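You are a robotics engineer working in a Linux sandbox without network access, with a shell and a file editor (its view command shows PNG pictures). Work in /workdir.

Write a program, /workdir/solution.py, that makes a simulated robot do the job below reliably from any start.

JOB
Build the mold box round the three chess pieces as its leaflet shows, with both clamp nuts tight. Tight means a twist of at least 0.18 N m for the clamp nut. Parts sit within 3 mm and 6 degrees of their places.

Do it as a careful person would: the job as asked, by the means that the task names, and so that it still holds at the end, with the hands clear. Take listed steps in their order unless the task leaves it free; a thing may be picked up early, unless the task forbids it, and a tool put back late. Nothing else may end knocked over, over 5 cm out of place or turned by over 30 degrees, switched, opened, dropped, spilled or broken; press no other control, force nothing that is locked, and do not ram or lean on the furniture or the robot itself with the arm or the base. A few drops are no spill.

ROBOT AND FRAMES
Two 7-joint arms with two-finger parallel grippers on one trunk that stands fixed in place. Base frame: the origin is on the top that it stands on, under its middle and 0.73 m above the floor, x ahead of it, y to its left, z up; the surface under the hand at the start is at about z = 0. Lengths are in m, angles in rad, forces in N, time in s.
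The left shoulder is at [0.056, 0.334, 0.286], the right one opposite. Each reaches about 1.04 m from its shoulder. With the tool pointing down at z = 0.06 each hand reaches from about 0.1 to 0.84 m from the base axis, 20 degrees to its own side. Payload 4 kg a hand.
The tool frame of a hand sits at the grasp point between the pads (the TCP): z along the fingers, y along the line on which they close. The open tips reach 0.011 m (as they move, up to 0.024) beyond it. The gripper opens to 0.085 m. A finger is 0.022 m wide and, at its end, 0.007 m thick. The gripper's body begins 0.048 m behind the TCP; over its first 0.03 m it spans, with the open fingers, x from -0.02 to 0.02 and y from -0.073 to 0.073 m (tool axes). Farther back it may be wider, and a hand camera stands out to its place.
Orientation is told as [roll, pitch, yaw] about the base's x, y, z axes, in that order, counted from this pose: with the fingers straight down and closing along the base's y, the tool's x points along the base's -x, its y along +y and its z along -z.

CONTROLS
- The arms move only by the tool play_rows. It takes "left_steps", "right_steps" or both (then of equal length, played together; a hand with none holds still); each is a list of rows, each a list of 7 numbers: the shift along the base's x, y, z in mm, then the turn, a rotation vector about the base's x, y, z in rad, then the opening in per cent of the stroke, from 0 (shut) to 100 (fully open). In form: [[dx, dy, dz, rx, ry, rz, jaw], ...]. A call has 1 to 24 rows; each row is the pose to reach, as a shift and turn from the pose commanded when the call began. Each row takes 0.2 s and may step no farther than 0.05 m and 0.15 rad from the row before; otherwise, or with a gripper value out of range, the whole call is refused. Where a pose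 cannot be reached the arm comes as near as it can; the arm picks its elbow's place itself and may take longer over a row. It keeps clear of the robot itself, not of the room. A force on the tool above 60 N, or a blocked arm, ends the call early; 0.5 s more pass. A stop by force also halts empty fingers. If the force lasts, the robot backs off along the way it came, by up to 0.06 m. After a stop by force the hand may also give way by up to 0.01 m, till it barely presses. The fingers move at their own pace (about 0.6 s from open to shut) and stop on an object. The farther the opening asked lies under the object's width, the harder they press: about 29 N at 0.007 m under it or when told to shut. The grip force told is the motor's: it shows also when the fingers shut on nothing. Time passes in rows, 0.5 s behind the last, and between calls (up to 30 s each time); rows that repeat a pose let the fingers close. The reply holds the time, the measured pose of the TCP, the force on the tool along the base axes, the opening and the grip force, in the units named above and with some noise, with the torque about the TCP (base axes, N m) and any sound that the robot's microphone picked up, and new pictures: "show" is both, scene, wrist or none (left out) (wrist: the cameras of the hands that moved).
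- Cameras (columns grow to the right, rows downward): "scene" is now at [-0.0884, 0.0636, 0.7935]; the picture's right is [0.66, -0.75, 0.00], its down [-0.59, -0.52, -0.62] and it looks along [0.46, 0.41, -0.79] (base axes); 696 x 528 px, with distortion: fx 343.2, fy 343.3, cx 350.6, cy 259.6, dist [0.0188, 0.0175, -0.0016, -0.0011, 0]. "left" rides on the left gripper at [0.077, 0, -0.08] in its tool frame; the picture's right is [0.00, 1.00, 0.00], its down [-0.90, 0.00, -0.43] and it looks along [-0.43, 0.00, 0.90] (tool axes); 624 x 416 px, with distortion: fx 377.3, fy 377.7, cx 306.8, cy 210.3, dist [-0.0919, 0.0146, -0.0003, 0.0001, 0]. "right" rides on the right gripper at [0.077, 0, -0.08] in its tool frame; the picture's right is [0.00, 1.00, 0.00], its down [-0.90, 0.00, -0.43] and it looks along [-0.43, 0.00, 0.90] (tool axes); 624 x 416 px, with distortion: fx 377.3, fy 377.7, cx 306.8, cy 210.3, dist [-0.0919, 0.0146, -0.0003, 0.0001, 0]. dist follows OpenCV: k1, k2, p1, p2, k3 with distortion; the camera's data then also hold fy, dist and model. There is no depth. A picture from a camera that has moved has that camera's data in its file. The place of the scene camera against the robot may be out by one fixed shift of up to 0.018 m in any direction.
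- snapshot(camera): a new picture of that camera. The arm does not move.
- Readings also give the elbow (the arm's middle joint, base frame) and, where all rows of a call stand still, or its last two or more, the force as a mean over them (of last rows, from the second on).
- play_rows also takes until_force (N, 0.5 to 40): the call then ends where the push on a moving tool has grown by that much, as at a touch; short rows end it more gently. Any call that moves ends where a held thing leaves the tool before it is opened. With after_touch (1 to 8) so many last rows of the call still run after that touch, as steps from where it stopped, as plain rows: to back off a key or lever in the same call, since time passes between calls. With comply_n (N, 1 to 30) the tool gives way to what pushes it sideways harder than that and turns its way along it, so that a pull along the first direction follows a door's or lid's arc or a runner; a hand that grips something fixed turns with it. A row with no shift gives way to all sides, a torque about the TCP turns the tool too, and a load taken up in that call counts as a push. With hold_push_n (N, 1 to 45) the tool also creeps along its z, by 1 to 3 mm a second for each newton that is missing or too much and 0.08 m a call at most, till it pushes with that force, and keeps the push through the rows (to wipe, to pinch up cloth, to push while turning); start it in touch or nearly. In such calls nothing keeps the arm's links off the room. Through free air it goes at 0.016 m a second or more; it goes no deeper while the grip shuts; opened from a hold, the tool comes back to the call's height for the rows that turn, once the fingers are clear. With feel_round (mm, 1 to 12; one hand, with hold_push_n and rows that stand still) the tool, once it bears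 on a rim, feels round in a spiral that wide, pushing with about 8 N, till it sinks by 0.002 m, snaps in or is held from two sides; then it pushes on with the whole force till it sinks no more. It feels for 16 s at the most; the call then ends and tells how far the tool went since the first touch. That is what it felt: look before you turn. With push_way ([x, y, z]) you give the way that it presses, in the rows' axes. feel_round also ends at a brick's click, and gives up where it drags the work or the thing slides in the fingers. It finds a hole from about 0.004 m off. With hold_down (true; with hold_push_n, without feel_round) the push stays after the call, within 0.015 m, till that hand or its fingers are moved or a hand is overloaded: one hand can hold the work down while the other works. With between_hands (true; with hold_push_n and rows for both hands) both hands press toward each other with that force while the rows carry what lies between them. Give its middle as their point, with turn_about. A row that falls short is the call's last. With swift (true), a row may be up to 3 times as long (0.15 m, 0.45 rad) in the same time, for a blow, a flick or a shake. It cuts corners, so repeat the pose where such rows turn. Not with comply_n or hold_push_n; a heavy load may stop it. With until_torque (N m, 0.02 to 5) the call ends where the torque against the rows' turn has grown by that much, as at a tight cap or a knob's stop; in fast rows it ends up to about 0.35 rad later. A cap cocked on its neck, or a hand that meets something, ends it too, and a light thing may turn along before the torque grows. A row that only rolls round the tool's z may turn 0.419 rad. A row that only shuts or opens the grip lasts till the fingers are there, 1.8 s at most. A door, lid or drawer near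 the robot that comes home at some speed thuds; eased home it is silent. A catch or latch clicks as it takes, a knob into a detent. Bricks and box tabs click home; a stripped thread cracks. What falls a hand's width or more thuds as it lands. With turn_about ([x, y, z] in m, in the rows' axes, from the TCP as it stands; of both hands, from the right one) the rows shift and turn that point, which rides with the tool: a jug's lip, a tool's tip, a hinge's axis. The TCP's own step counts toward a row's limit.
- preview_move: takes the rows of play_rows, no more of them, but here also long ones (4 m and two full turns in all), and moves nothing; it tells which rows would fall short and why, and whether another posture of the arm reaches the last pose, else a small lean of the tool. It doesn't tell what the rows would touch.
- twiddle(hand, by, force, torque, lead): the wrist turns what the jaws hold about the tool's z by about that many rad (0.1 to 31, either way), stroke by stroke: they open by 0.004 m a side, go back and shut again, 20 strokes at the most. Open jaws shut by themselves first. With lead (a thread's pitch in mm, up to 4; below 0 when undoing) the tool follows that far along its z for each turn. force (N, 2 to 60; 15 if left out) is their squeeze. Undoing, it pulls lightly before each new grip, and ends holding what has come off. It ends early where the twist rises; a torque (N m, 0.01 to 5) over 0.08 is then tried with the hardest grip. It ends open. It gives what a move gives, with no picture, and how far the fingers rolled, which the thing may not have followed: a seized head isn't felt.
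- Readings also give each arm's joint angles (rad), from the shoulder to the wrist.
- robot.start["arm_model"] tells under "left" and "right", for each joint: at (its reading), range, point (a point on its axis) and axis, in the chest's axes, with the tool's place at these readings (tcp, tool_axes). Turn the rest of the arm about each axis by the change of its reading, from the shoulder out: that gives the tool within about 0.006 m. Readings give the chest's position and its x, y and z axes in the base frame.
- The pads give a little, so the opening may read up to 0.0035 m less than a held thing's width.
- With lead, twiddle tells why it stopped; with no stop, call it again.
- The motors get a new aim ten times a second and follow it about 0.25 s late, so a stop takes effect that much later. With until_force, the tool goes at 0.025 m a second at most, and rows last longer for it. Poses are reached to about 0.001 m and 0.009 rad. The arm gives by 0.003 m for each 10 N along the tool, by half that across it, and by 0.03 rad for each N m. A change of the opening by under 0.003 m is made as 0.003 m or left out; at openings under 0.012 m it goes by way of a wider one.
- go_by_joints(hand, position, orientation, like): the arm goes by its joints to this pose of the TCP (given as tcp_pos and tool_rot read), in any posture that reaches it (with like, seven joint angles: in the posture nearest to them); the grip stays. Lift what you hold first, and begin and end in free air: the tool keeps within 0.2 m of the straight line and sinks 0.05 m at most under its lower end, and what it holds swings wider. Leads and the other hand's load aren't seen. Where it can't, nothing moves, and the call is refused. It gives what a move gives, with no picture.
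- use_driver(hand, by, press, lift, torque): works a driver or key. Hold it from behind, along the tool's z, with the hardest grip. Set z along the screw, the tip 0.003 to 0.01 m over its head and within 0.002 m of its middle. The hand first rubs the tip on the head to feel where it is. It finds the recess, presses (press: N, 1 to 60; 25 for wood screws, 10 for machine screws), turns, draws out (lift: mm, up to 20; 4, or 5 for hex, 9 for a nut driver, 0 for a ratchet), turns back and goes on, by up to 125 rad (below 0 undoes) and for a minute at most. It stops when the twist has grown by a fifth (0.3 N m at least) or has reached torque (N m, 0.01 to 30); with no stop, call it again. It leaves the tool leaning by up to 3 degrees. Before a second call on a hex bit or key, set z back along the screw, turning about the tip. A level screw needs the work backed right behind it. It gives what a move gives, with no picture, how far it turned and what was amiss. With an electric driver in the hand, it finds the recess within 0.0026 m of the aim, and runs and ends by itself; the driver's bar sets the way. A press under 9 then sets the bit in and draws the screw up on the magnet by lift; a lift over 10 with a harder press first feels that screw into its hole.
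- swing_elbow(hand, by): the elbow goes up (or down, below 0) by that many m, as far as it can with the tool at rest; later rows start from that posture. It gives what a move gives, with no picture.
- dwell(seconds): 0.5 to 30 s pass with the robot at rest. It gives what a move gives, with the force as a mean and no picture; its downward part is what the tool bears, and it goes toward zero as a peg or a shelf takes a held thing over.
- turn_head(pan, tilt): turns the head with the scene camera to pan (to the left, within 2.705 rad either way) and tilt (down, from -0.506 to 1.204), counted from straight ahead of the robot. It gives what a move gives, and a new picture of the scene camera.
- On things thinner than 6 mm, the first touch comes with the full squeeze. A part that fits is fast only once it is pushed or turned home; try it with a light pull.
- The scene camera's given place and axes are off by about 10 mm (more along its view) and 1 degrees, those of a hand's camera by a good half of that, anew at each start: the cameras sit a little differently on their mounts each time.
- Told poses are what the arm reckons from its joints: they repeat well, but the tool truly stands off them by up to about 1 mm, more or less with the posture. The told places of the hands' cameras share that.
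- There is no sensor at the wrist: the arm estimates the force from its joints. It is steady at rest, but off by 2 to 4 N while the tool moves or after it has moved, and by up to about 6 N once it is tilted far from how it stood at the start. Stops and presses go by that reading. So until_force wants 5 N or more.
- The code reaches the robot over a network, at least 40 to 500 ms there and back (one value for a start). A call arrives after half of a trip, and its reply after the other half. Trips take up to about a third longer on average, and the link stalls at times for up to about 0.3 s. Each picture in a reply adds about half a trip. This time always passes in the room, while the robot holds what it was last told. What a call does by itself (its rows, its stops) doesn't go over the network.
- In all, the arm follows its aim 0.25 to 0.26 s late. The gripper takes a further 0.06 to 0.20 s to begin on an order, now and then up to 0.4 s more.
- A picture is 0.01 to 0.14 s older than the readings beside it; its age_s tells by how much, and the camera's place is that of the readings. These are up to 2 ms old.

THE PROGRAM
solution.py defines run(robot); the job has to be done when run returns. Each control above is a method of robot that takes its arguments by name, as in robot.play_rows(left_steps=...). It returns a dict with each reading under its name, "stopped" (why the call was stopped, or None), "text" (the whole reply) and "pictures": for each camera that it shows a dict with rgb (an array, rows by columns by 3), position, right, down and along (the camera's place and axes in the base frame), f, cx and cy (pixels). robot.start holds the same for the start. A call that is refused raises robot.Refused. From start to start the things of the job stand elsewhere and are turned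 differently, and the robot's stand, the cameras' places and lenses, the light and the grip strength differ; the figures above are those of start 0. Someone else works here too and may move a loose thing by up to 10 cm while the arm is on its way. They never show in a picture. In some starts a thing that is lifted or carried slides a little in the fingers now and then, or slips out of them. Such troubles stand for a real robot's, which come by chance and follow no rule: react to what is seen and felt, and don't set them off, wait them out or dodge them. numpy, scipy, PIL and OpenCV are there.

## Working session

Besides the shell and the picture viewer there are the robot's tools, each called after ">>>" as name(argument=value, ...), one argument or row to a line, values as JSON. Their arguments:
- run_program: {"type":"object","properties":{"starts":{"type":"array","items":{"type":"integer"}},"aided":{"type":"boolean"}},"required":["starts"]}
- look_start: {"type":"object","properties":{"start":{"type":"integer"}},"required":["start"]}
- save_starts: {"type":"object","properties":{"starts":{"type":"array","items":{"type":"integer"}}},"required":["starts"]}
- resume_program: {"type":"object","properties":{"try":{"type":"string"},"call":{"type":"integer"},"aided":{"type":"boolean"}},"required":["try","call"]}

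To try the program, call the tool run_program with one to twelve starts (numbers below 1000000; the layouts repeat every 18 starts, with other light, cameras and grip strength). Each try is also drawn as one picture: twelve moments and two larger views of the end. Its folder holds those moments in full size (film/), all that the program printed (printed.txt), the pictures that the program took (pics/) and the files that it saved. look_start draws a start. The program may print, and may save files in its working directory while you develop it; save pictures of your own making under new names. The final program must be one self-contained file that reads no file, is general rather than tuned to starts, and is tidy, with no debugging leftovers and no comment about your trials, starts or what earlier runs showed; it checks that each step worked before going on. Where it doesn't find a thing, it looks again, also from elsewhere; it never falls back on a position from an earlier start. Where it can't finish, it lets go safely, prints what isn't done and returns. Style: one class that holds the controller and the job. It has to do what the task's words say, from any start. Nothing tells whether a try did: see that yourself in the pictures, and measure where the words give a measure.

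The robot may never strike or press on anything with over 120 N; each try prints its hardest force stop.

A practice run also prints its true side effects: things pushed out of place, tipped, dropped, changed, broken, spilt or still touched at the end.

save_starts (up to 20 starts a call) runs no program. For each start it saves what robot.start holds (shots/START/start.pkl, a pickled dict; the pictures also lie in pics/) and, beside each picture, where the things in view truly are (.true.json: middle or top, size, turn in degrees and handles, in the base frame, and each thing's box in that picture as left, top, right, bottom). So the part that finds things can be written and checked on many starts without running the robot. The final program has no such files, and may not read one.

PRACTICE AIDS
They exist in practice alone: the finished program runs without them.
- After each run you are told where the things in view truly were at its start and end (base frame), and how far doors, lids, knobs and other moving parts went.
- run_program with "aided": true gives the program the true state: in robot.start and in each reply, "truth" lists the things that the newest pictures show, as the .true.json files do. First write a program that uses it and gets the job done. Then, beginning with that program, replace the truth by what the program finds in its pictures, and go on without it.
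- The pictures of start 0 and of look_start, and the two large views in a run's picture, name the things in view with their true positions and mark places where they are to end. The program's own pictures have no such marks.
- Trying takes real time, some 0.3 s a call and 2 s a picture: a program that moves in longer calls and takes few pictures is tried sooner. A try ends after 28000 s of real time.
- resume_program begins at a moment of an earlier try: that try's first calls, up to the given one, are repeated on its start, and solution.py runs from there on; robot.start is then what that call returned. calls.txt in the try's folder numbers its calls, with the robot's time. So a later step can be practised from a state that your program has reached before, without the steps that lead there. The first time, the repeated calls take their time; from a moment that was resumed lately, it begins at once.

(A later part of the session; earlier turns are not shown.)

```bash
cd /workdir; sed -n 790,1100p src/50_class.py
```

```text
    def reach_round(self, hand, part, grasp):
        """Lets the open fingers down round a part."""
        goal = part.pose @ grasp
        self.descend(hand, goal)
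        if np.linalg.norm(self.tool(hand)[:3, 3] - goal[:3, 3]) > 0.0035:
            raise RuntimeError(f"the fingers did not get round the {part.kind}")

    def grip(self, plan):
        """Comes down between the pads' planes, looks once more and shuts the fingers on a part."""
        hand, part, kind = plan.hand, plan.part, KINDS[plan.part.kind]
        goal = part.pose @ plan.grasp
        way = UP - goal[2, 1] * goal[:3, 1]
        clear = height_of(kind, part.pose)[1] + 0.012 - lowest(goal, gripper_boxes(plan.width))
        self.jaws[hand] = plan.opening
        self.move(hand, self.hover_over(kind, part.pose, plan.grasp, plan.width))
        self.descend(hand, shifted(goal, way * clear / way[2]), 0.01)
        if not shows_part(self.look(hand), part, self.bodies(part)):
            raise RuntimeError(f"the {part.kind} is not where it was")
        self.reach_round(hand, part, plan.grasp)
        self.set_jaws(hand, 0)
        if not -0.0042 < self.width(hand) - plan.width < 0.002:
            raise RuntimeError(f"the fingers did not close on the {part.kind}")

    def pick(self, plan):
        """Takes a part up. One that can't be taken is forgotten, so that it is looked for anew."""
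        hand, part = plan.hand, plan.part
        self.failed.append((hand, part.pose @ plan.grasp))
        try:
            self.grip(plan)
        finally:
            self.forget(part)
        self.failed.pop()
        part.pose = part.pose @ plan.twist
        holder, depth = self.table, 0.0
        if "wall" in part.kind and not part.astray:
            holder, depth = self.known("rack")[0], (RACK_TOP - RACK_FLOOR) / 1000
        part.home = place_of(part.kind, holder, inverse(holder.pose) @ part.pose, depth, astray=part.astray)
        part.grip = part.taken = inverse(self.tool(hand)) @ part.pose
        self.load, part.width = part, plan.width
        self.rise(hand)
        self.check_load(hand)

    def feel_grip(self, hand, view):
        """Brings the load's pose in the fingers up to date; it is taken to have slid only where that is plain."""
        part, tool = self.load, self.tool(hand)
        face, others, pads = face_of(part), self.bodies(part), tool @ pose_of((0, 0, 0.018))
        result = fit([view], face, tool @ part.taken, np.array([1.5, 0.8, 0.4, 2, 3, 2]) / 1000, others, axes=tool)
        if "wall" not in part.kind and result.miss > 0.6:
            slid = min((fit([view], face, pads @ nudge([0, 0, slide, 0, swing, 0]) @ inverse(pads) @ tool @ part.taken,
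                            np.array([2, 0.8, 3, 4, 80, 4]) / 1000, others, (10, 5, 2.5), pads)
                        for slide, swing in product((0.002, 0.007, 0.012), (0, -0.14, 0.14))), key=lambda fitted: fitted.miss)
            if slid.count >= 60 and slid.support > 0.5 and slid.miss < result.miss - 0.11:
                result = slid
                part.grip = part.taken = inverse(tool) @ slid.pose
        if result.count >= 60 and result.support < 0.35:
            self.give_up_grip(hand)
        if result.support > 0.5 and result.firmness > 0.4:
            part.grip = inverse(tool) @ result.pose
        return result

    def give_up_grip(self, hand):
        """Ends a step whose load can't be made out in the fingers; it is to be laid on a free spot of the table."""
        part, kind, cloud = self.load, KINDS[self.load.kind], self.cloud(hand)
        part.grip, part.astray = inverse(self.tool(hand)) @ shifted(part.pose, -SAG * UP), True
        part.home = min(self.table_places(part.kind, part.pose[:3, :3], [], 12), default=part.home, key=lambda place: (
            self.handling(hand, kind, place.pose, inverse(part.grip), part.width, kind.room, cloud)[0]
            - 30 * box_gap(place.pose, kind.box, cloud, 0.08)))
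        part.home.pose = shifted(part.home.pose, -SAG * UP)
        raise RuntimeError(f"the {part.kind} has shifted in the fingers")

    def insert(self, hand, place, way):
        """Lets the load down into a seat or a slot, from right above it."""
        part, holder, high, unslid = self.load, place.holder, self.tool(hand)[2, 3], self.load.grip

        def goal(height, aside=0.0):
            across = pose_at(place)[:3, 1] * aside
            return shifted(holder.pose @ way, UP * height + across) @ inverse(part.grip)

        def seated():
            self.check_load(hand)
            short, run = self.tool(hand)[2, 3] - goal(place.stop)[2, 3], place.depth - place.stop
            return short < min(run / 2, max(0.005, run / 4))

        for aside in (0, 0, 0) if holder is self.base else (0, 0.0015, -0.0015, 0.003, -0.003):
            for height, from_afar in ((place.depth + 0.012, True), (place.depth + 0.004, False)):
                view = self.look(hand)
                if not self.track(holder, view) and holder is self.base and from_afar:
                    self.watch_base([])
                    self.travel(hand, shifted(goal(0), UP * (high - goal(0)[2, 3])))
                    view = self.look(hand)
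                    self.track(holder, view)
                # Close above its seat, the foot of a chess piece is too dark to be made out.
                if from_afar or part.kind not in CHESS_PIECES:
                    self.feel_grip(hand, view)
                self.descend(hand, goal(height, aside), 0.01)
                self.check_load(hand)
            slide = max(0, (self.tool(hand) @ (unslid - part.grip))[2, 3])
            self.descend(hand, goal(place.stop - 0.0015 - slide, aside), 0.003)
            if not seated() and part.width < 0.04:
                self.play(hand, [self.tool(hand)] * 2, hold_push_n=TOUCH, feel_round=3, push_way=[0, 0, -1])
                self.descend(hand, self.at_height(hand, goal(place.stop - 0.0015)[2, 3]), 0.003)
            if seated():
                return
            self.move(hand, self.at_height(hand, high), 0.012)
            self.check_load(hand)
        raise RuntimeError(f"the {part.kind} did not go into its place")

    def lower(self, hand, goal):
        """Lets the load down to a pose of the tool, or till it bears on something."""
        if self.descend(hand, shifted(goal, UP * 0.02), 0.01):
            self.descend(hand, shifted(goal, UP * -0.0015), 0.003)
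        self.check_load(hand)

    def release(self, hand, pose):
        part, self.load = self.load, None
        part.pose, part.sure, part.seen_from, part.doubts = pose, False, np.inf, 0
        self.things.append(part)
        self.set_jaws(hand, part.width + KINDS[part.kind].room * 0.7)

    def deliver(self, hand, place, way):
        """Carries the load to a place and lets go of it there. One that was astray is to be looked over."""
        part, pose = self.load, place.holder.pose @ way
        self.travel(hand, self.hover_over(KINDS[part.kind], pose, inverse(part.grip), part.width))
        if place.depth:
            self.insert(hand, place, way)
        else:
            self.lower(hand, pose @ inverse(part.grip))
        if place.threaded:
            self.roll(hand, 0.5 * np.sign(self.joints(hand)[6] or 1), hold_push_n=6)
        self.release(hand, pose_at(place))
        if place.holder is self.base:
            place.part = part
        part.astray = place.astray or (part.astray and place.holder is not self.base)

    def press_home(self, hand, seat):
        """Follows a wall that was let go in its grooves with the tips of the shut fingers, down to its full depth."""
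        self.rise(hand)
        self.set_jaws(hand, 0)
        goal = shifted(self.tool(hand), UP * (WALL_TOP / 1000 - 0.001 - lowest(self.tool(hand), gripper_boxes(0))))
        self.descend(hand, goal, 0.01)
        if self.tool(hand)[2, 3] > goal[2, 3] + 0.003:
            seat.part.astray, seat.part = True, None
            raise RuntimeError(f"the {seat.kind} did not go all the way down")

    def let_go(self):
        """Frees the working hand. A part that is still in it goes back, or at least down where the hand is."""
        hand = self.active
        try:
            if self.load:
                self.deliver(hand, self.load.home, self.load.home.pose)
        except RuntimeError as trouble:
            print(trouble)
        if self.load:
            part = self.load
            self.lower(hand, shifted(self.tool(hand), -UP * (self.headroom(hand, self.tool(hand)) + self.flight())))
            self.release(hand, self.tool(hand) @ part.grip)
            part.astray = True
        if hand:
            if self.jaws[hand] == 0:
                self.set_jaws(hand, self.width(hand) + 0.014)
            self.rise(hand)

    # ---- The clamp nuts ----

    def roll(self, hand, angle, **options):
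        tool, count = self.tool(hand), int(abs(angle) / 0.3) + 1
        self.play(hand, [tool @ flat_pose(0, 0, 0, angle * (k + 1) / count) for k in range(count)], **options)

    def twiddle(self, hand, turns, torque):
        """Turns the nut between the fingers by so many turns, or till it takes a torque; tells whether it did."""
        left, way = 2 * np.pi * abs(turns), np.sign(turns)
        for _ in range(int(abs(turns)) + 2):
            reply = self.call("twiddle", hand=hand, by=float(way * min(left, 12.5)), force=25,
                              torque=torque, lead=float(way * PITCH))
            self.jaws[hand], left = self.width(hand), left - abs(reply["fingers rolled"])
            if reply["stopped"] and "twist" not in reply["stopped"]:
                raise RuntimeError(f"the nut could not be turned: {reply['stopped']}")
            if reply["stopped"] or left < 0.3:
                break
        return bool(reply["stopped"])

    def take_nut(self, seat):
        """Brings open fingers round a nut on its stud; returns the hand."""
        kind = KINDS["nut"]
        plan = self.plan([seat.part], [seat])
        if not plan:
            raise RuntimeError("there is no way to the nut")
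        self.jaws[plan.hand] = plan.width + 0.012
        for _ in range(3):
            self.travel(plan.hand, self.hover_over(kind, seat.part.pose, plan.grasp, plan.width))
            if self.track(self.base, self.look(plan.hand)):
                self.move(plan.hand, shifted(seat.part.pose @ plan.grasp, UP * 0.022))
                self.reach_round(plan.hand, seat.part, plan.grasp)
                return plan.hand
            self.watch_base([])
        raise RuntimeError("the mold box could not be made out over the nut")

    def screw_down(self, seat):
        """Turns a nut till it bears on the frame; returns the hand, whose open fingers are still round it."""
        hand = self.take_nut(seat)
        if not self.twiddle(hand, 9, SNUG):
            raise RuntimeError("the nut does not come down on the frame")
        return hand

    def crank(self, hand):
        """One firm stroke on a nut. Pads that shut while the wrist is already rolling slip less on it."""
        self.set_jaws(hand, CRANK_OPENING)
        self.roll(hand, -0.5)
        start = self.tool(hand)
        rows = [self.row(hand, start @ flat_pose(0, 0, 0, angle), opening)
                for angle, opening in ((0.25, CRANK_OPENING), (0.5, 0), (0.75, 0), (1.0, 0))]
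        self.call("play_rows", **{hand + "_steps": rows})
        self.set_jaws(hand, CRANK_OPENING)
        self.roll(hand, -0.5)

    def tighten(self, seat):
        """Tightens a nut; tells whether it was felt to take the twist that counts as tight."""
        hand = self.screw_down(seat)
        tight = self.twiddle(hand, 0.08, FIRM)
        for _ in range(4):
            if not tight:
                for _ in range(3):
                    self.crank(hand)
                tight = self.twiddle(hand, 0.04, TIGHT)
        self.rise(hand)
        return tight

    def clamp(self):
        """Tightens the nuts in turn; a single one would lever the frame up over the nearer wall."""
        first, second = self.seats[-2:]
        hand = self.screw_down(second)
        self.twiddle(hand, -0.4, SNUG)
        self.rise(hand)
        self.tight = all([self.tighten(seat) for seat in (first, second, first)][1:])
        self.clamped = True

    # ---- The steps ----

    def fill(self, seats):
        """Brings a part to one of a step's free seats, or one stop nearer to them, and checks the result."""
        plan = self.approach(seats)
        if plan is None:
            return
        hand, place = plan.hand, plan.place
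        self.pick(plan)
        self.deliver(hand, place, plan.way)
        if place.threaded:
            self.twiddle(hand, 5, SNUG)
        elif place.stop:
            self.press_home(hand, place)
        self.rise(hand)
        if not place.part:
            self.layovers.append(pose_at(place))
        elif len(seats) == 1 or not self.looks_right(self.look(hand), place):
            self.inspect()

    def advance(self):
        """Does the next thing that the job needs; tells whether there was one."""
        steps = ([seat for seat in self.seats if seat.kind in step and seat.part is None] for step in STEPS)
        free = next(filter(None, steps), [])
        missing = [seat.kind for seat in free if self.missing(seat.kind)]
        unsure = [part for part in self.things if part.astray and not part.sure]
        if not self.mounts:
            self.get_bearings()
        elif not len(self.area):
            self.survey()
        elif self.upset:
            self.let_go()
            self.inspect()
        elif unsure:
            self.examine([unsure[0].kind], np.tile(middle_of(unsure[0]), (64, 1)), unsure[0])
        elif missing:
            self.seek(missing[0])
        elif free:
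            self.fill(free)
        elif not self.clamped:
            self.clamp()
            self.inspect()
        else:
            return False
        self.upset = False
        return True

    def run(self):
        troubles = []
        for _ in range(ROUNDS):
            try:
                if self.readings["t"] > TIME_LIMIT or not self.advance():
                    break
            except (RuntimeError, ValueError, cv2.error) as trouble:
                print(trouble)
                troubles.append(str(trouble))
                self.upset = True
                if len(troubles) >= SETBACKS or troubles[-4:] == 4 * troubles[-1:]:
                    break
        try:
            self.let_go()
            if self.active:
                self.park(self.active)
        except RuntimeError as trouble:
            print(trouble)
        undone = [f"a {seat.kind} is not in place" for seat in self.seats if seat.part is None]
        undone += [] if self.tight else ["the clamp nuts were not felt to be tight"]
        print("Not done: " + "; ".join(undone) if undone else "The mold box is built and clamped.")


def run(robot):
    MoldBoxBuilder(robot).run()
```

```bash
cd /workdir; cat src/20_models.py
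```

```text
# ----------------------------------------------------------------------------
# The kit. Shapes are given in mm, with the origin in the middle of the underside.
# ----------------------------------------------------------------------------

BLUE, WHITE, PURPLE, GREEN, IVORY, YELLOW, ORANGE, WOOD, SHINY, STEEL, BLACK, PAPER = range(12)

SOCKET_FLOOR, POCKET_FLOOR, BASE_TOP, WALL_TOP, FRAME_TOP, THREAD_TOP, STUD_TOP = 8, 11, 16, 78, 86, 92, 97
SOCKET_X, SOCKET_Y, STUD_X = 68, 36, 102
POCKETS = {"rook": (-39, 18.4), "bishop": (2, 15.9), "pawn": (39, 13.4)}
CORNERS = ((-1, -1), (1, -1), (1, 1), (-1, 1))
RACK_SLOTS = (("short wall", -60), ("long wall", -20), ("short wall", 20), ("long wall", 60))
RACK_FLOOR, RACK_TOP = 4, 16
KIT_RADIUS = 0.55       # m from the base within which the kit's parts are looked for
WALL_RELEASE = 20       # low enough that the wall does not jolt a post out of its socket as it drops


def base_mesh():
    holes, floors = [], []
    for a, b in CORNERS:
        at = (a * SOCKET_X, b * SOCKET_Y)
        holes.append([(z, rectangle(half, half, *at))
                      for z, half in ((0, 10.25), (BASE_TOP - 2, 10.25), (BASE_TOP, 11.1))])
        floors.append(block(10.25, 10.25, 1, SOCKET_FLOOR, *at, colour=WHITE))
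    for x, radius in POCKETS.values():
        holes.append(turned([(0, radius), (BASE_TOP - 2, radius), (BASE_TOP, radius + 0.85)], x))
        floors.append(solid(turned([(1, radius), (POCKET_FLOOR, radius)], x), colour=WHITE))
    studs = [solid(turned([(BASE_TOP, 3.3), (STUD_TOP, 3.3)], x, sides=8), colour=STEEL)
             for x in (-STUD_X, STUD_X)]
    slab = solid([(z, rectangle(118, 54)) for z in (0, BASE_TOP)], *holes, colour=BLUE)
    return joined(slab, *floors, *studs)


def post_mesh():
    """A post with its grooves toward +x and +y."""
    def section(h, g):
        return np.array([(-h, -h), (h, -h), (h, -g), (5, -g), (5, g), (h, g),
                         (h, h), (g, h), (g, 5), (-g, 5), (-g, h), (-h, h)], float)
    return solid([(0, section(8.7, 4.2)), (2.5, section(10, 3)), (66.5, section(10, 3)),
                  (69, section(8.7, 4.2))], colour=PURPLE)


def wall_mesh(half):
    rings = ((0, half - 3, 1.7), (3, half, 2.5), (59, half, 2.5), (62, half - 3, 1.7))
    return solid([(z, rectangle(x, y)) for z, x, y in rings], colour=ORANGE)


def frame_mesh():
    bevel = ((0, 1.3), (1.5, 0), (6.5, 0), (8, 1.3))
    window = [(z, rectangle(63.8 + more, 31.8 + more)) for z, more in bevel]
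    bores = [turned([(z, 3.35 + more) for z, more in bevel], x, sides=12) for x in (-STUD_X, STUD_X)]
    return solid([(z, rectangle(116, 48)) for z in (0, 8)], window, *bores, colour=GREEN)


def leaflet_mesh(foot):
    """A leaflet that leans back from the x axis toward +y, with a foot of this depth."""
    return solid([(0, rectangle(210, foot / 2, 0, foot / 2)), (265, rectangle(210, 1, 0, 134))], colour=PAPER)


def piece_mesh(*profile):
    return solid(turned(profile, sides=20), colour=IVORY)


def pattern_of(face, half, cell, window=(0, 0)):
    """Points in and round a rectangular face, weighed to tell how well a colour fills just that face."""
    grid = np.dstack(np.meshgrid(*(np.arange(step / 2 - h - 3 * cell[0], h + 3 * cell[0], step)
                                   for h, step in zip(half, cell)))).reshape(-1, 2)
    inside = (np.abs(grid) < half).all(1) & ~(np.abs(grid) < window).all(1)
    points = carry(face, np.c_[grid, np.zeros(len(grid))] / 1000)
    points[:, 2] = np.maximum(points[:, 2].round(4), 0)
    return SimpleNamespace(points=points, cell=cell[0] / 1000,
                           weights=(inside / inside.sum() - ~inside / (~inside).sum()) / 2)


def hold_of(point, width, deep, corner=(), across=(0, 0, 0), poor=0.0, makeshift=False):
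    """A place where the pads close on a part, `width` apart, along y as turned by `across`.

    The point lies so `deep` behind the middle of the pads' tips, or so far within a `corner` of the pads.
    A makeshift hold only serves to lift a part out of a cramped spot.
    """
    bites = [(depth, 0) for depth in deep] + [(depth, side * (11 - depth)) for depth in corner for side in (-1, 1)]
    return SimpleNamespace(point=np.array(point) / 1000, width=width / 1000, bites=np.array(bites) / 1000,
                           across=turn(np.radians(across)), poor=poor + abs(point[0]) / 125, makeshift=makeshift)


def kind_of(mesh, holds=(), spins=1, turns=1, flip=None, stances=(), twists=(), room=18, floor=-np.inf,
            skim=0.4, pattern=None, hull=None, face=None, spacing=3):
    """A kind of thing and how it is handled.

    spins: ways round its z that the holds repeat; turns: ways round that it fits its seat;
    flip: a level axis about which it may be turned over; stances: other turns in which it stays put;
    twists: turns about its z that the pads may give it as they shut;
    room: extra opening of the fingers; floor: the least height of their tips, and skim: that over the table;
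    hull: the room that it may take; face: the rim that is plain to see from above.
    """
    low, high = mesh.points.min(0), mesh.points.max(0)
    middle = (low + high) / 2
    sides = [np.eye(4)] + ([turned_over(np.eye(4), middle, flip)] if flip else [])

    def ways(count):
        return np.array([side @ flat_pose(0, 0, 0, 2 * np.pi * k / count) for side in sides for k in range(count)])

    return SimpleNamespace(
        mesh=mesh, cloud=surface_points(hull or mesh, spacing / 1000), colour=mesh.colours[0], pattern=pattern,
        face=face or mesh, middle=middle, half=(high - low) / 2, box=(middle[None], (high - low)[None] / 2),
        holds=holds, spins=ways(spins), turns=ways(turns), room=room / 1000, floor=floor / 1000, skim=skim / 1000,
        stances=[turn(np.radians(stance)) for stance in ((0, 0, 0), *stances)], twists=np.radians((0, *twists)))


def piece_kind(mesh, head, waist, foot, **more):
    """A chess piece is held by its head. Each hold is given as a height and a width."""
    holds = [hold_of((0, 0, head[0]), head[1], [11], [5.5])]
    holds += [hold_of((0, 0, z), width, [4], [3.5], makeshift=True) for z, width in (waist, foot)]
    return kind_of(mesh, holds, ROUND, ROUND, stances=[(0, 100, 0)], **more)


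def wall_kind(half, edges):
    """A wall is held by its faces; one that lies flat is taken by two of its edges, with the tips on the table."""
    holds = [hold_of((0, 0, 45), 5, [9]), hold_of((0, 0, 54), 5, [6], poor=0.5)]
    holds += [hold_of(point, width, [], [3, 2.2], across, 1.5) for point, width, across in edges]
    return kind_of(wall_mesh(half), holds, 2, 2, (0, 1, 0), [(0, 90, 0), (90, 0, 0)], skim=-1)


def ring_mesh(z, outer, inner):
    return solid(*(turned([(z - 0.1, radius), (z + 0.1, radius)], sides=24) for radius in (outer, inner)), colour=SHINY)


ROUND = 24
ROOK_STEM = ((0, 18), (7, 18), (8, 17), (12, 10.8), (36, 9.5), (36.2, 13.5))
NUT_BORE = ((0, 4), (1.5, 3), (12.5, 3), (14, 4))
NUT_BODY, NUT_BOSS = (0, 0, 0.009), ring_mesh(0.1, 7, 3.8)
LEAFLET_FACE = pose_of((0, 0.067, 0.1325), turn((np.arctan2(265, 134), 0, 0)))
KINDS = {
    "base": kind_of(base_mesh(), spacing=4, pattern=pattern_of(flat_pose(0, 0, BASE_TOP / 1000), (118, 54), (6, 6))),
    "rack": kind_of(block(72, 75.5, 0, RACK_TOP, colour=WOOD), spacing=5,
                    pattern=pattern_of(flat_pose(0, 0, RACK_TOP / 1000), (72, 75), (6, 6))),
    "rest": kind_of(block(112, 48, 0, 5, colour=WOOD), spacing=5),
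    "leaflet": kind_of(leaflet_mesh(2), hull=leaflet_mesh(193), spacing=12,
                       pattern=pattern_of(LEAFLET_FACE, (210, 148), (12, 24))),
    "rook": piece_kind(piece_mesh(*ROOK_STEM, (44, 13.5), (47, 12)), (41, 27), (24, 21.5), (4, 36), face=joined(
        piece_mesh(*ROOK_STEM, (40, 13.5)), solid(turned([(40, 14), (49, 14)]), colour=BLACK))),
    "bishop": piece_kind(piece_mesh((0, 15.5), (7, 15.5), (8, 14.5), (12, 9.6), (33.2, 4.8), (33.4, 8.9),
                                    (35, 8.9), (35.2, 4.5), (40.6, 8.4), (43.6, 8.4), (55, 1.8)),
                         (37, 18), (24, 18.5), (4, 31)),
    "pawn": piece_kind(piece_mesh((0, 13), (7, 13), (8, 12), (12, 8.4), (27.2, 4.4), (27.4, 8.9), (29, 8.9),
                                  (29.2, 4), (31.8, 6.6), (34.7, 7.8), (38.1, 7.8), (41, 6.6), (43.2, 4.2),
                                  (44.4, 1.4)), (31, 18), (24, 18), (4, 26)),
    "post": kind_of(post_mesh(), [hold_of((0, 0, 57), 20, [12], [5.5]), hold_of((0, 0, 40), 20, [], [5.5]),
                                  hold_of((0, 0, 34.5), 69, [4], [3.5], (90, 0, 0), makeshift=True)]
                    + [hold_of((0, 0, z), 20, [0.5], [3], makeshift=True) for z in (36, 49, 62)],
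                    4, 1, (1, 1, 0), twists=(-15, 15)),
    "long wall": wall_kind(62.5, [((x, 0, 31), 62, (90, 0, 0)) for x in (0, -25, 25)]),
    "short wall": wall_kind(30.5, [((0, 0, z), 61, (0, 0, 90)) for z in (36, 46, 53)]
                            + [((x, 0, 31), 62, (90, 0, 0)) for x in (0, 15)]),
    "frame": kind_of(frame_mesh(), [hold_of((x, 40, 4), 16, [7], [5.5, 3]) for x in (0, -22, 22, -40, 40)],
                     2, 2, (0, 1, 0), room=16, floor=-5,
                     pattern=pattern_of(flat_pose(0, 0, 0.02), (116, 48), (5, 5), (64, 32))),
    "nut": kind_of(solid(turned([(0, 7), (4, 7), (4.1, 13), (14, 13)], sides=24), turned(NUT_BORE, sides=12),
                         colour=YELLOW), [hold_of(np.multiply(NUT_BODY, 1000), 26, [4.5], [5.5, 3])], ROUND, ROUND,
                   stances=[(0, 90, 0)], room=16, face=ring_mesh(13.9, 12.9, 3.8)),
}
CHESS_PIECES = ("rook", "bishop", "pawn")
STEPS = (CHESS_PIECES, ("post",), ("short wall", "long wall"), ("frame",), ("nut",))
SMALL_PARTS = {PURPLE: ("post",), IVORY: (*CHESS_PIECES, "nut")}
PARTS = {**SMALL_PARTS, ORANGE: ("short wall", "long wall"), GREEN: ("frame",)}


def thing_of(kind, pose, astray=False):
    """A thing in the room. `seen_from` is the distance of the look that placed it; a part astray has fallen over."""
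    return SimpleNamespace(kind=kind, pose=pose, astray=astray, seen_from=np.inf, sure=False, doubts=0)


def all_but(things, some):
    return [thing for thing in things if not any(thing is other for other in some)]


def mesh_on(pose, things):
    """One mesh of several things, in the frame of a pose."""
    return joined(*(moved(KINDS[thing.kind].mesh, inverse(pose) @ thing.pose) for thing in things))


def body_of(thing):
    return KINDS[thing.kind].mesh, thing.pose


def face_of(part):
    return KINDS[part.kind].mesh if part.astray else KINDS[part.kind].face


def middle_of(thing):
    return carry(thing.pose, KINDS[thing.kind].middle)


def height_of(kind, pose):
    """The heights of a kind's lowest and highest points at a pose."""
    heights = carry(pose, kind.mesh.points)[:, 2]
    return heights.min(), heights.max()


def resting(kind, rotation, at):
    """The pose at which a kind, turned so, rests with its middle over a point."""
    pose = pose_of(-rotation @ kind.middle, rotation)
    return shifted(pose, np.asarray(at) - UP * height_of(kind, pose)[0])


def grounded(kind, pose):
    """The pose put down on the table where it nearly touches that."""
    low = height_of(kind, pose)[0]
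    return shifted(pose, -UP * low) if low < 0.002 else pose


def laid_flat(kind, pose):
    """A wall's pose, made exactly flat where it lies nearly flat on the table."""
    if height_of(kind, pose)[1] > 0.009:
        return pose
    rotation = turn(np.cross(pose[:3, 1], UP * np.sign(pose[2, 1]))) @ pose[:3, :3]
    return resting(kind, rotation, carry(pose, kind.middle) * [1, 1, 0])


def place_of(kind, holder, pose, depth=0.0, stop=0.0, astray=False):
    """A place for a part, at a pose on a holder. It meets its guide `depth` above that and is let go at `stop`.

    The toll is the cost of getting on from there to a seat.
    """
    return SimpleNamespace(kind=kind, holder=holder, pose=pose, depth=depth, stop=stop, astray=astray, part=None,
                           threaded=kind == "nut" and stop > 0, toll=0.0)


def pose_at(place):
    return place.holder.pose @ place.pose


def leaflet_seats(base):
    """The places on the mold base, in the order of the leaflet's steps."""
    def seat(kind, x, y, z, quarter_turns, mouth, stop=None):
        return place_of(kind, base, flat_pose(x / 1000, y / 1000, z / 1000, quarter_turns * np.pi / 2),
                        (mouth - z) / 1000, ((stop or z) - z) / 1000)

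    return ([seat(kind, x, 0, POCKET_FLOOR, 0, BASE_TOP) for kind, (x, _) in POCKETS.items()]
            + [seat("post", a * SOCKET_X, b * SOCKET_Y, SOCKET_FLOOR, k, BASE_TOP) for k, (a, b) in enumerate(CORNERS)]
            + [seat("short wall", x, 0, BASE_TOP, 1, WALL_TOP - 1, WALL_RELEASE) for x in (-SOCKET_X, SOCKET_X)]
            + [seat("long wall", 0, y, BASE_TOP, 0, WALL_TOP - 1, WALL_RELEASE) for y in (-SOCKET_Y, SOCKET_Y)]
            + [seat("frame", 0, 0, WALL_TOP, 0, STUD_TOP)]
            + [seat("nut", x, 0, FRAME_TOP, 0, STUD_TOP, THREAD_TOP) for x in (-STUD_X, STUD_X)])


def rack_places(rack, name, stance):
    """The slots of the rack that take a wall in this stance."""
    kind = KINDS[name]
    return [place_of(name, rack, resting(kind, stance, (0, y / 1000, RACK_FLOOR / 1000)),
                     (RACK_TOP - RACK_FLOOR) / 1000, astray=stance[2, 2] < 0.9)
            for other, y in RACK_SLOTS if np.abs(stance[0]) @ kind.half < KINDS[other].half[0] + 0.001]
```

```bash
cd /workdir; sed -n 230,500p src/40_vision.py
```

```text
    """How well a body's colour fills just its shape in a picture, and the share of it that is in sight."""
    points = carry(inverse(view.pose) @ pose, mesh.points)
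    if points[:, 2].max() < 0.05:
        return 0.0, 0.0
    size = np.array(view.valid.shape[::-1])
    flat = np.clip(flatten(view, points), -size, 2 * size)
    step = max(np.sqrt(np.ptp(flat, axis=0).prod() / 900), 1)
    grid = np.dstack(np.meshgrid(*(np.arange(low - 3 * step, high + 3 * step, step)
                                   for low, high in zip(flat.min(0), flat.max(0)))))
    pixels, own = grid.reshape(-1, 2), front_faces(view, [(mesh, pose)])[0]
    shape = first_hit(view, own, pixels)[0] >= 0
    corners, colours = front_faces(view, [(mesh, pose)] + list(others) + view.fingers)
    hit = first_hit(view, corners, pixels)[0]
    colour, there = mesh.colours[0], np.r_[colours, -1][hit]
    valid = sample(view.valid, grid).ravel() > 0.9
    mine = (hit >= 0) & (hit < len(own)) & (there == colour) & valid
    round_it = grown(shape.reshape(grid.shape[:2]), 3).ravel() & ~mine & ~BLENDS[colour, there] & valid
    coloured = sample(plain_mask(view, colour, others), grid).ravel() > 0.5
    return ((coloured & mine).sum() / max((mine | coloured & round_it).sum(), 1),
            mine.sum() / max(shape.sum(), 1))


def search(views, kind, others=(), near=None):
    """The level pose, near a point if given, at which a kind's pattern agrees best with the pictures, and how well."""
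    pattern, fields, layers = kind.pattern, [], []
    for view in views:
        known = view.valid & ~silhouette(view, list(others) + view.fingers)
        fields.append(np.dstack([(2.0 * colour_mask(view, kind.colour) - 1) * known, known]).astype("f4"))
    xs, ys = np.arange(-0.3, 0.95, pattern.cell), np.arange(-1.1, 1.1, pattern.cell)
    for z in np.unique(pattern.points[:, 2]):
        ground = np.dstack(np.meshgrid(xs, ys, z))
        total = sum(sample(field, project(view, ground)) for view, field in zip(views, fields))
        layers.append((total[..., 0] / np.maximum(total[..., 1], 1), pattern.points[:, 2] == z))
    half = int(np.linalg.norm(pattern.points[:, :2], axis=1).max() / pattern.cell) + 1
    far = near is not None and np.hypot(xs - near[0], ys[:, None] - near[1]) > KIT_RADIUS
    best = (None, -np.inf)
    for yaw in np.radians(np.arange(0, 180 if len(layers) == 1 else 360, 4)):
        u, v = np.round(pattern.points @ turn((0, 0, yaw))[:2].T / pattern.cell).astype(int).T + half
        scores = -1.0 * far
        for layer, rows in layers:
            kernel = np.zeros((2 * half + 1,) * 2, "f4")
            np.add.at(kernel, (v[rows], u[rows]), pattern.weights[rows])
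            scores = scores + cv2.filter2D(layer, -1, kernel, borderType=cv2.BORDER_CONSTANT)
        row, column = np.unravel_index(scores.argmax(), scores.shape)
        if scores[row, column] > best[1]:
            best = (flat_pose(xs[column], ys[row], 0, yaw), scores[row, column])
    return best


def stray_mask(view, colour, bodies):
    """Where a picture has a colour that the bodies don't account for."""
    alike = [body for body in bodies if BLENDS[colour, body[0].colours[0]] and body[0].colours[0] != WOOD]
    return plain_mask(view, colour, bodies) & ~grown(silhouette(view, alike + view.fingers), 3)


def blobs(view, colour, bodies):
    """The middles of patches of a colour, of a part's size, that the bodies don't account for."""
    mask = grown(~grown(~stray_mask(view, colour, bodies), 1), 1)
    stats, middles = cv2.connectedComponentsWithStats(mask.astype("u1"))[2:]
    found = []
    for area, middle in zip(stats[1:, cv2.CC_STAT_AREA], middles[1:]):
        distance = np.linalg.norm(on_level(view, middle, 0.02) - view.pose[:3, 3])
        if distance < 0.6 and 0.012 < np.sqrt(area) * distance / view.f < (0.07 if colour in SMALL_PARTS else 0.16):
            found.append(middle)
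    return found


def turned_by_grooves(view, pose):
    """A post's pose, turned so that its grooves lie where the picture has them, and how plain that is."""
    patch = np.array([(x, y, 69) for x in (6.2, 7.2, 8.2) for y in (-1.5, 0, 1.5)]) / 1000
    turns = [pose @ flat_pose(0, 0, 0, k * np.pi / 2) for k in range(4)]
    top = np.median(sample(view.rgb, project(view, carry(pose, patch - [0.0072, 0, 0]))[None])[0], axis=0)
    unlike = np.array([np.linalg.norm(sample(view.rgb, project(view, carry(way, patch))[None])[0] - top, axis=1).mean()
                       for way in turns]) / (np.linalg.norm(top) + 1)
    pairs = np.log(unlike + 0.03) + np.log(np.roll(unlike, -1) + 0.03)
    return turns[pairs.argmax()], pairs.max() - np.sort(pairs)[-2]


def has_bore(view, pose):
    """Whether the top of a nut at this pose is darker in its middle."""
    bore, ring = (np.median(sample(view.rgb, project(view, carry(pose, np.c_[circle(radius), np.full(32, 14)] / 1000))[None])
                            .sum(2)) for radius in (1.8, 8))
    return bore < 0.7 * ring


def recognise(view, pixel, names, z, others):
    """The upright small part that best explains the patch round a pixel, as (kind, pose), or None."""
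    options = []
    for name in names:
        kind = KINDS[name]
        spot = on_level(view, pixel, z + kind.cloud[:, 2].mean())
        for yaw in (0, 0.52, 1.05) if name == "post" else (0,):
            doubt = doubt_of(8, 0.2, 0.05, 15 if name == "post" else 0.01)
            result = fit([view], kind.mesh, flat_pose(*spot[:2], z, yaw), doubt, others, (10, 5, 2.5, 2.5))
            if name == "nut":
                result = fit([view], kind.face, result.pose, doubt, others, (4, 3, 2.5))
            score, seen = agreement(view, kind.mesh, result.pose, others)
            if score < 0.65:
                continue
            if name != "nut":
                plain = seen > 0.6 and result.support > 0.4
                options.append((score - 0.15 * min(result.miss, 2), (name, result.pose) if plain else None))
            elif seen > 0.6 and result.support > 0.65 and has_bore(view, result.pose):
                return name, result.pose
    return max(options, key=lambda option: option[0], default=(0, None))[1]


def adopt(part, view, kind, pose):
    """Takes over what a picture shows of a part. It is sure once a close look bears out an earlier one."""
    distance = np.linalg.norm(pose[:3, 3] - view.pose[:3, 3])
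    part.sure = distance < 0.3 and apart(part.pose, pose) < 0.006
    if kind == "post":
        pose, plain = turned_by_grooves(view, pose)
        part.sure &= plain > 0.4
    part.kind, part.pose, part.seen_from = kind, pose, min(distance, part.seen_from)


def fit_into_patches(views, kind, spots, others):
    """A few unlike poses that put a part within its colour in all the pictures, sought at random from some spots."""
    random = np.random.default_rng(len(others))
    fields = [cv2.distanceTransform((~stray_mask(view, kind.colour, others)).astype("u1"), cv2.DIST_L2, 3).clip(0, 60)
              for view in views]
    points = np.vstack([random.choice(kind.cloud, 90), random.choice(kind.mesh.points, 30)]) - kind.middle

    def cost(middles, rotations):
        placed = middles[:, None] + points @ rotations.as_matrix().transpose(0, 2, 1)
        outside = sum(np.log(sample(field - 60, project(view, placed)) / 3 + 21) for view, field in zip(views, fields))
        strayed = np.maximum(np.linalg.norm(middles - spots, axis=1) - 0.015 - kind.half.max() / 2, 0)
        return (outside + 1000 * np.maximum(-placed[..., 2], 0)).mean(1) + 200 * strayed

    middles, rotations = spots + random.normal(0, 0.005, spots.shape), Rotation.random(len(spots), random)
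    costs = cost(middles, rotations)
    for spread in np.geomspace(1, 0.03, 240):
        steps = random.normal(0, spread, (len(spots), 6)) * (random.random((len(spots), 6)) < 0.5)
        trial = middles + 0.02 * steps[:, :3], Rotation.from_rotvec(0.6 * steps[:, 3:]) * rotations
        new = cost(*trial)
        better = new < costs
        if better.any():
            middles[better], rotations[better], costs[better] = trial[0][better], trial[1][better], new[better]
    poses = []
    for k in np.argsort(costs):
        pose = pose_of(middles[k], rotations[k].as_matrix()) @ pose_of(-kind.middle)
        if len(poses) < 3 and all(mismatch(kind, pose, other) > 0.005 for other in poses):
            poses.append(pose)
    return poses


def mismatch(kind, a, b):
    """How far a part's corners at one pose are from those at another, whichever way round it is counted."""
    corners = kind.middle + kind.half * np.array(list(product((-1, 1), repeat=3)))
    return min(np.linalg.norm(carry(a @ way, corners) - carry(b, corners), axis=1).mean() for way in kind.spins)


def flat_nut(views, middle, others):
    """The pose of a nut that lies flat near a point, or None. Its boss is up where the pictures show that rim."""
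    result = fit(views, KINDS["nut"].face, pose_of(middle - NUT_BODY), doubt_of(5, 5, 0.1, 0.1), others, (14, 8, 4, 2.5))
    over = turned_over(result.pose, NUT_BODY, (1, 0, 0))
    boss = np.mean([fit([view], NUT_BOSS, over, doubt_of(0.8, 0.8, 0.3, 0.3), others, (3, 2.5)).support
                    for view in views]) > 0.45
    bored = np.mean([has_bore(view, shifted(result.pose, 0.004 * boss * UP)) for view in views])
    return None if result.support < 0.55 or bored < 0.5 else over if boss else result.pose


def make_out(views, names, spots, others, guesses=()):
    """The part that best explains a patch seen from several sides, however it lies, as (kind, pose), or None."""
    others = [body for body in others if body[0].colours[0] != PAPER]
    options = []
    for name in names:
        kind = KINDS[name]
        poses = fit_into_patches(views, kind, spots, others)
        poses += [turned_over(poses[0], kind.middle, (0, 1, 0), angle) for angle in (np.pi / 2, np.pi)]
        poses += [levelled(poses[0] @ pose_of(kind.middle)) @ pose_of(-kind.middle), *guesses]
        for pose in poses:
            flat = flat_nut(views, carry(pose, kind.middle), others) if name == "nut" else None
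            if flat is not None:
                return name, grounded(kind, flat)
            for doubt, reaches in ((doubt_of(4, 4, 8, 8), (8, 4)), (doubt_of(2, 2, 4, 4), (4, 2.5))):
                result = fit(views, kind.mesh, pose, doubt, others, reaches, pose_of(carry(pose, kind.middle)))
                pose = result.pose
            filled = np.mean([agreement(view, kind.mesh, pose, others)[0] for view in views])
            if result.support > 0.4 and result.count > 60 and filled > 0.4 and height_of(kind, pose)[0] > -0.004:
                options.append((filled - result.miss, name, grounded(kind, pose)))
    return max(options, key=lambda option: option[0])[1:] if options else None


def in_sight(view, points, others):
    """Which of some points are in the picture and not hidden."""
    pixels, depths = project(view, points), carry(inverse(view.pose), points)[:, 2]
    clear = first_hit(view, front_faces(view, others + view.fingers)[0], pixels)[1] > depths - 0.002
    return clear & (sample(view.valid, pixels[None])[0] > 0.9)


def shows_nothing(view, spots, colour, others):
    """Whether a picture plainly has nothing of a colour near some spots."""
    near = grown(stray_mask(view, colour, others), 10)
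    return in_sight(view, spots, others).mean() > 0.7 and not sample(near, project(view, spots)[None]).any()


def shows_wall(view, wall, others):
    """Whether a wall's top edge is where it should be, or None where it is hidden."""
    kind = KINDS[wall.kind]
    points = carry(wall.pose, np.linspace(-0.85, 0.85, 21)[:, None] * [kind.half[0], 0, 0] + 2 * kind.middle)
    points = points[in_sight(view, points, others)]
    if len(points) < 9:
        return None
    depth = carry(inverse(view.pose), points)[:, 2].mean()
    orange = grown(colour_mask(view, ORANGE), int(np.ceil(0.0012 * view.f / depth)))
    return bool(sample(orange, project(view, points)[None]).mean() > 0.4)


def shows_part(view, part, others):
    """Whether a picture from close above bears out a loose part's pose, which is refined by it."""
    if "wall" in part.kind and not part.astray:
        return shows_wall(view, part, others) is not False
    result = fit([view], face_of(part), part.pose, doubt_of(1.2, 0.3, 0.1, 1), others, (6, 3, 2.5),
                 pose_of(middle_of(part)))
    if result.support > 0.6 and ("wall" not in part.kind or result.firmness > 0.4):
        part.pose = grounded(KINDS[part.kind], result.pose)
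    return result.support > (0.3 if part.astray else 0.4) or result.count < 30


def fit_rack(views, pose, others):
    """The rack and the walls in it, or nothing. Of its four ways round, one has the walls on the orange."""
    walls = [thing_of(kind, flat_pose(0, y / 1000, RACK_FLOOR / 1000)) for kind, y in RACK_SLOTS]
    wood, orange, options = KINDS["rack"].mesh, mesh_on(np.eye(4), walls), []
    for k in range(4):
        rack = pose @ flat_pose(0, 0, 0, k * np.pi / 2)
        for reaches in ((10, 5), (4, 2.5)):
            result = fit(views, wood, rack, doubt_of(8, 0.3, 0.1, 4), others + [(orange, rack)], reaches)
            rack = result.pose
        if result.support > 0.5:
            options.append((sum((silhouette(view, [(orange, rack)]) * view.valid
                                 * (3 * colour_mask(view, ORANGE) - 1)).sum() for view in views), rack))
    excess, rack = max(options, key=lambda option: option[0], default=(0, None))
    if excess <= 0:
        return []
    result = fit(views, orange, rack, doubt_of(3, 0.3, 0.1, 1), others + [(wood, rack)], (6, 4, 2.5))
    rack = levelled(result.pose if result.support > 0.5 else rack, 0)
    return [thing_of("rack", rack)] + [thing_of(wall.kind, rack @ wall.pose) for wall in walls]


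def fit_frame(views, pose, others):
    kind = KINDS["frame"]
    result = fit(views, kind.mesh, shifted(pose, 0.012 * UP), doubt_of(8, 5, 6, 4), others, (12, 8, 4, 2.5))
    return [thing_of("frame", grounded(kind, result.pose))] if result.support > 0.5 else []


def solve_mounts(sightings, guess):
    """The base's pose and each camera's true pose on its told one, and the error that is left.

    sightings: (hand, the camera's told pose, the base's pose as that camera saw it).
    """
    hands = sorted({hand for hand, _, _ in sightings})
    corners = np.c_[rectangle(0.1, 0.05), np.zeros(4)]

    def unpack(x):
        return (guess @ flat_pose(x[0], x[1], 0, x[2]),
                {hand: nudge(x[3 + 6 * k:9 + 6 * k]) for k, hand in enumerate(hands)})

    def errors(x):
        base, mounts = unpack(x)
        return np.array([carry(told @ mounts[hand] @ seen, corners) - carry(base, corners)
                         for hand, told, seen in sightings])

    def residuals(x):
        return np.r_[errors(x).ravel() / 0.001, x[3:] / np.tile([0.006, 0.006, 0.01, 0.01, 0.01, 0.01], len(hands))]

    x = least_squares(residuals, np.zeros(3 + 6 * len(hands)), x_scale=0.01).x
    return (*unpack(x), np.linalg.norm(errors(x), axis=2).mean(1).max())
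```

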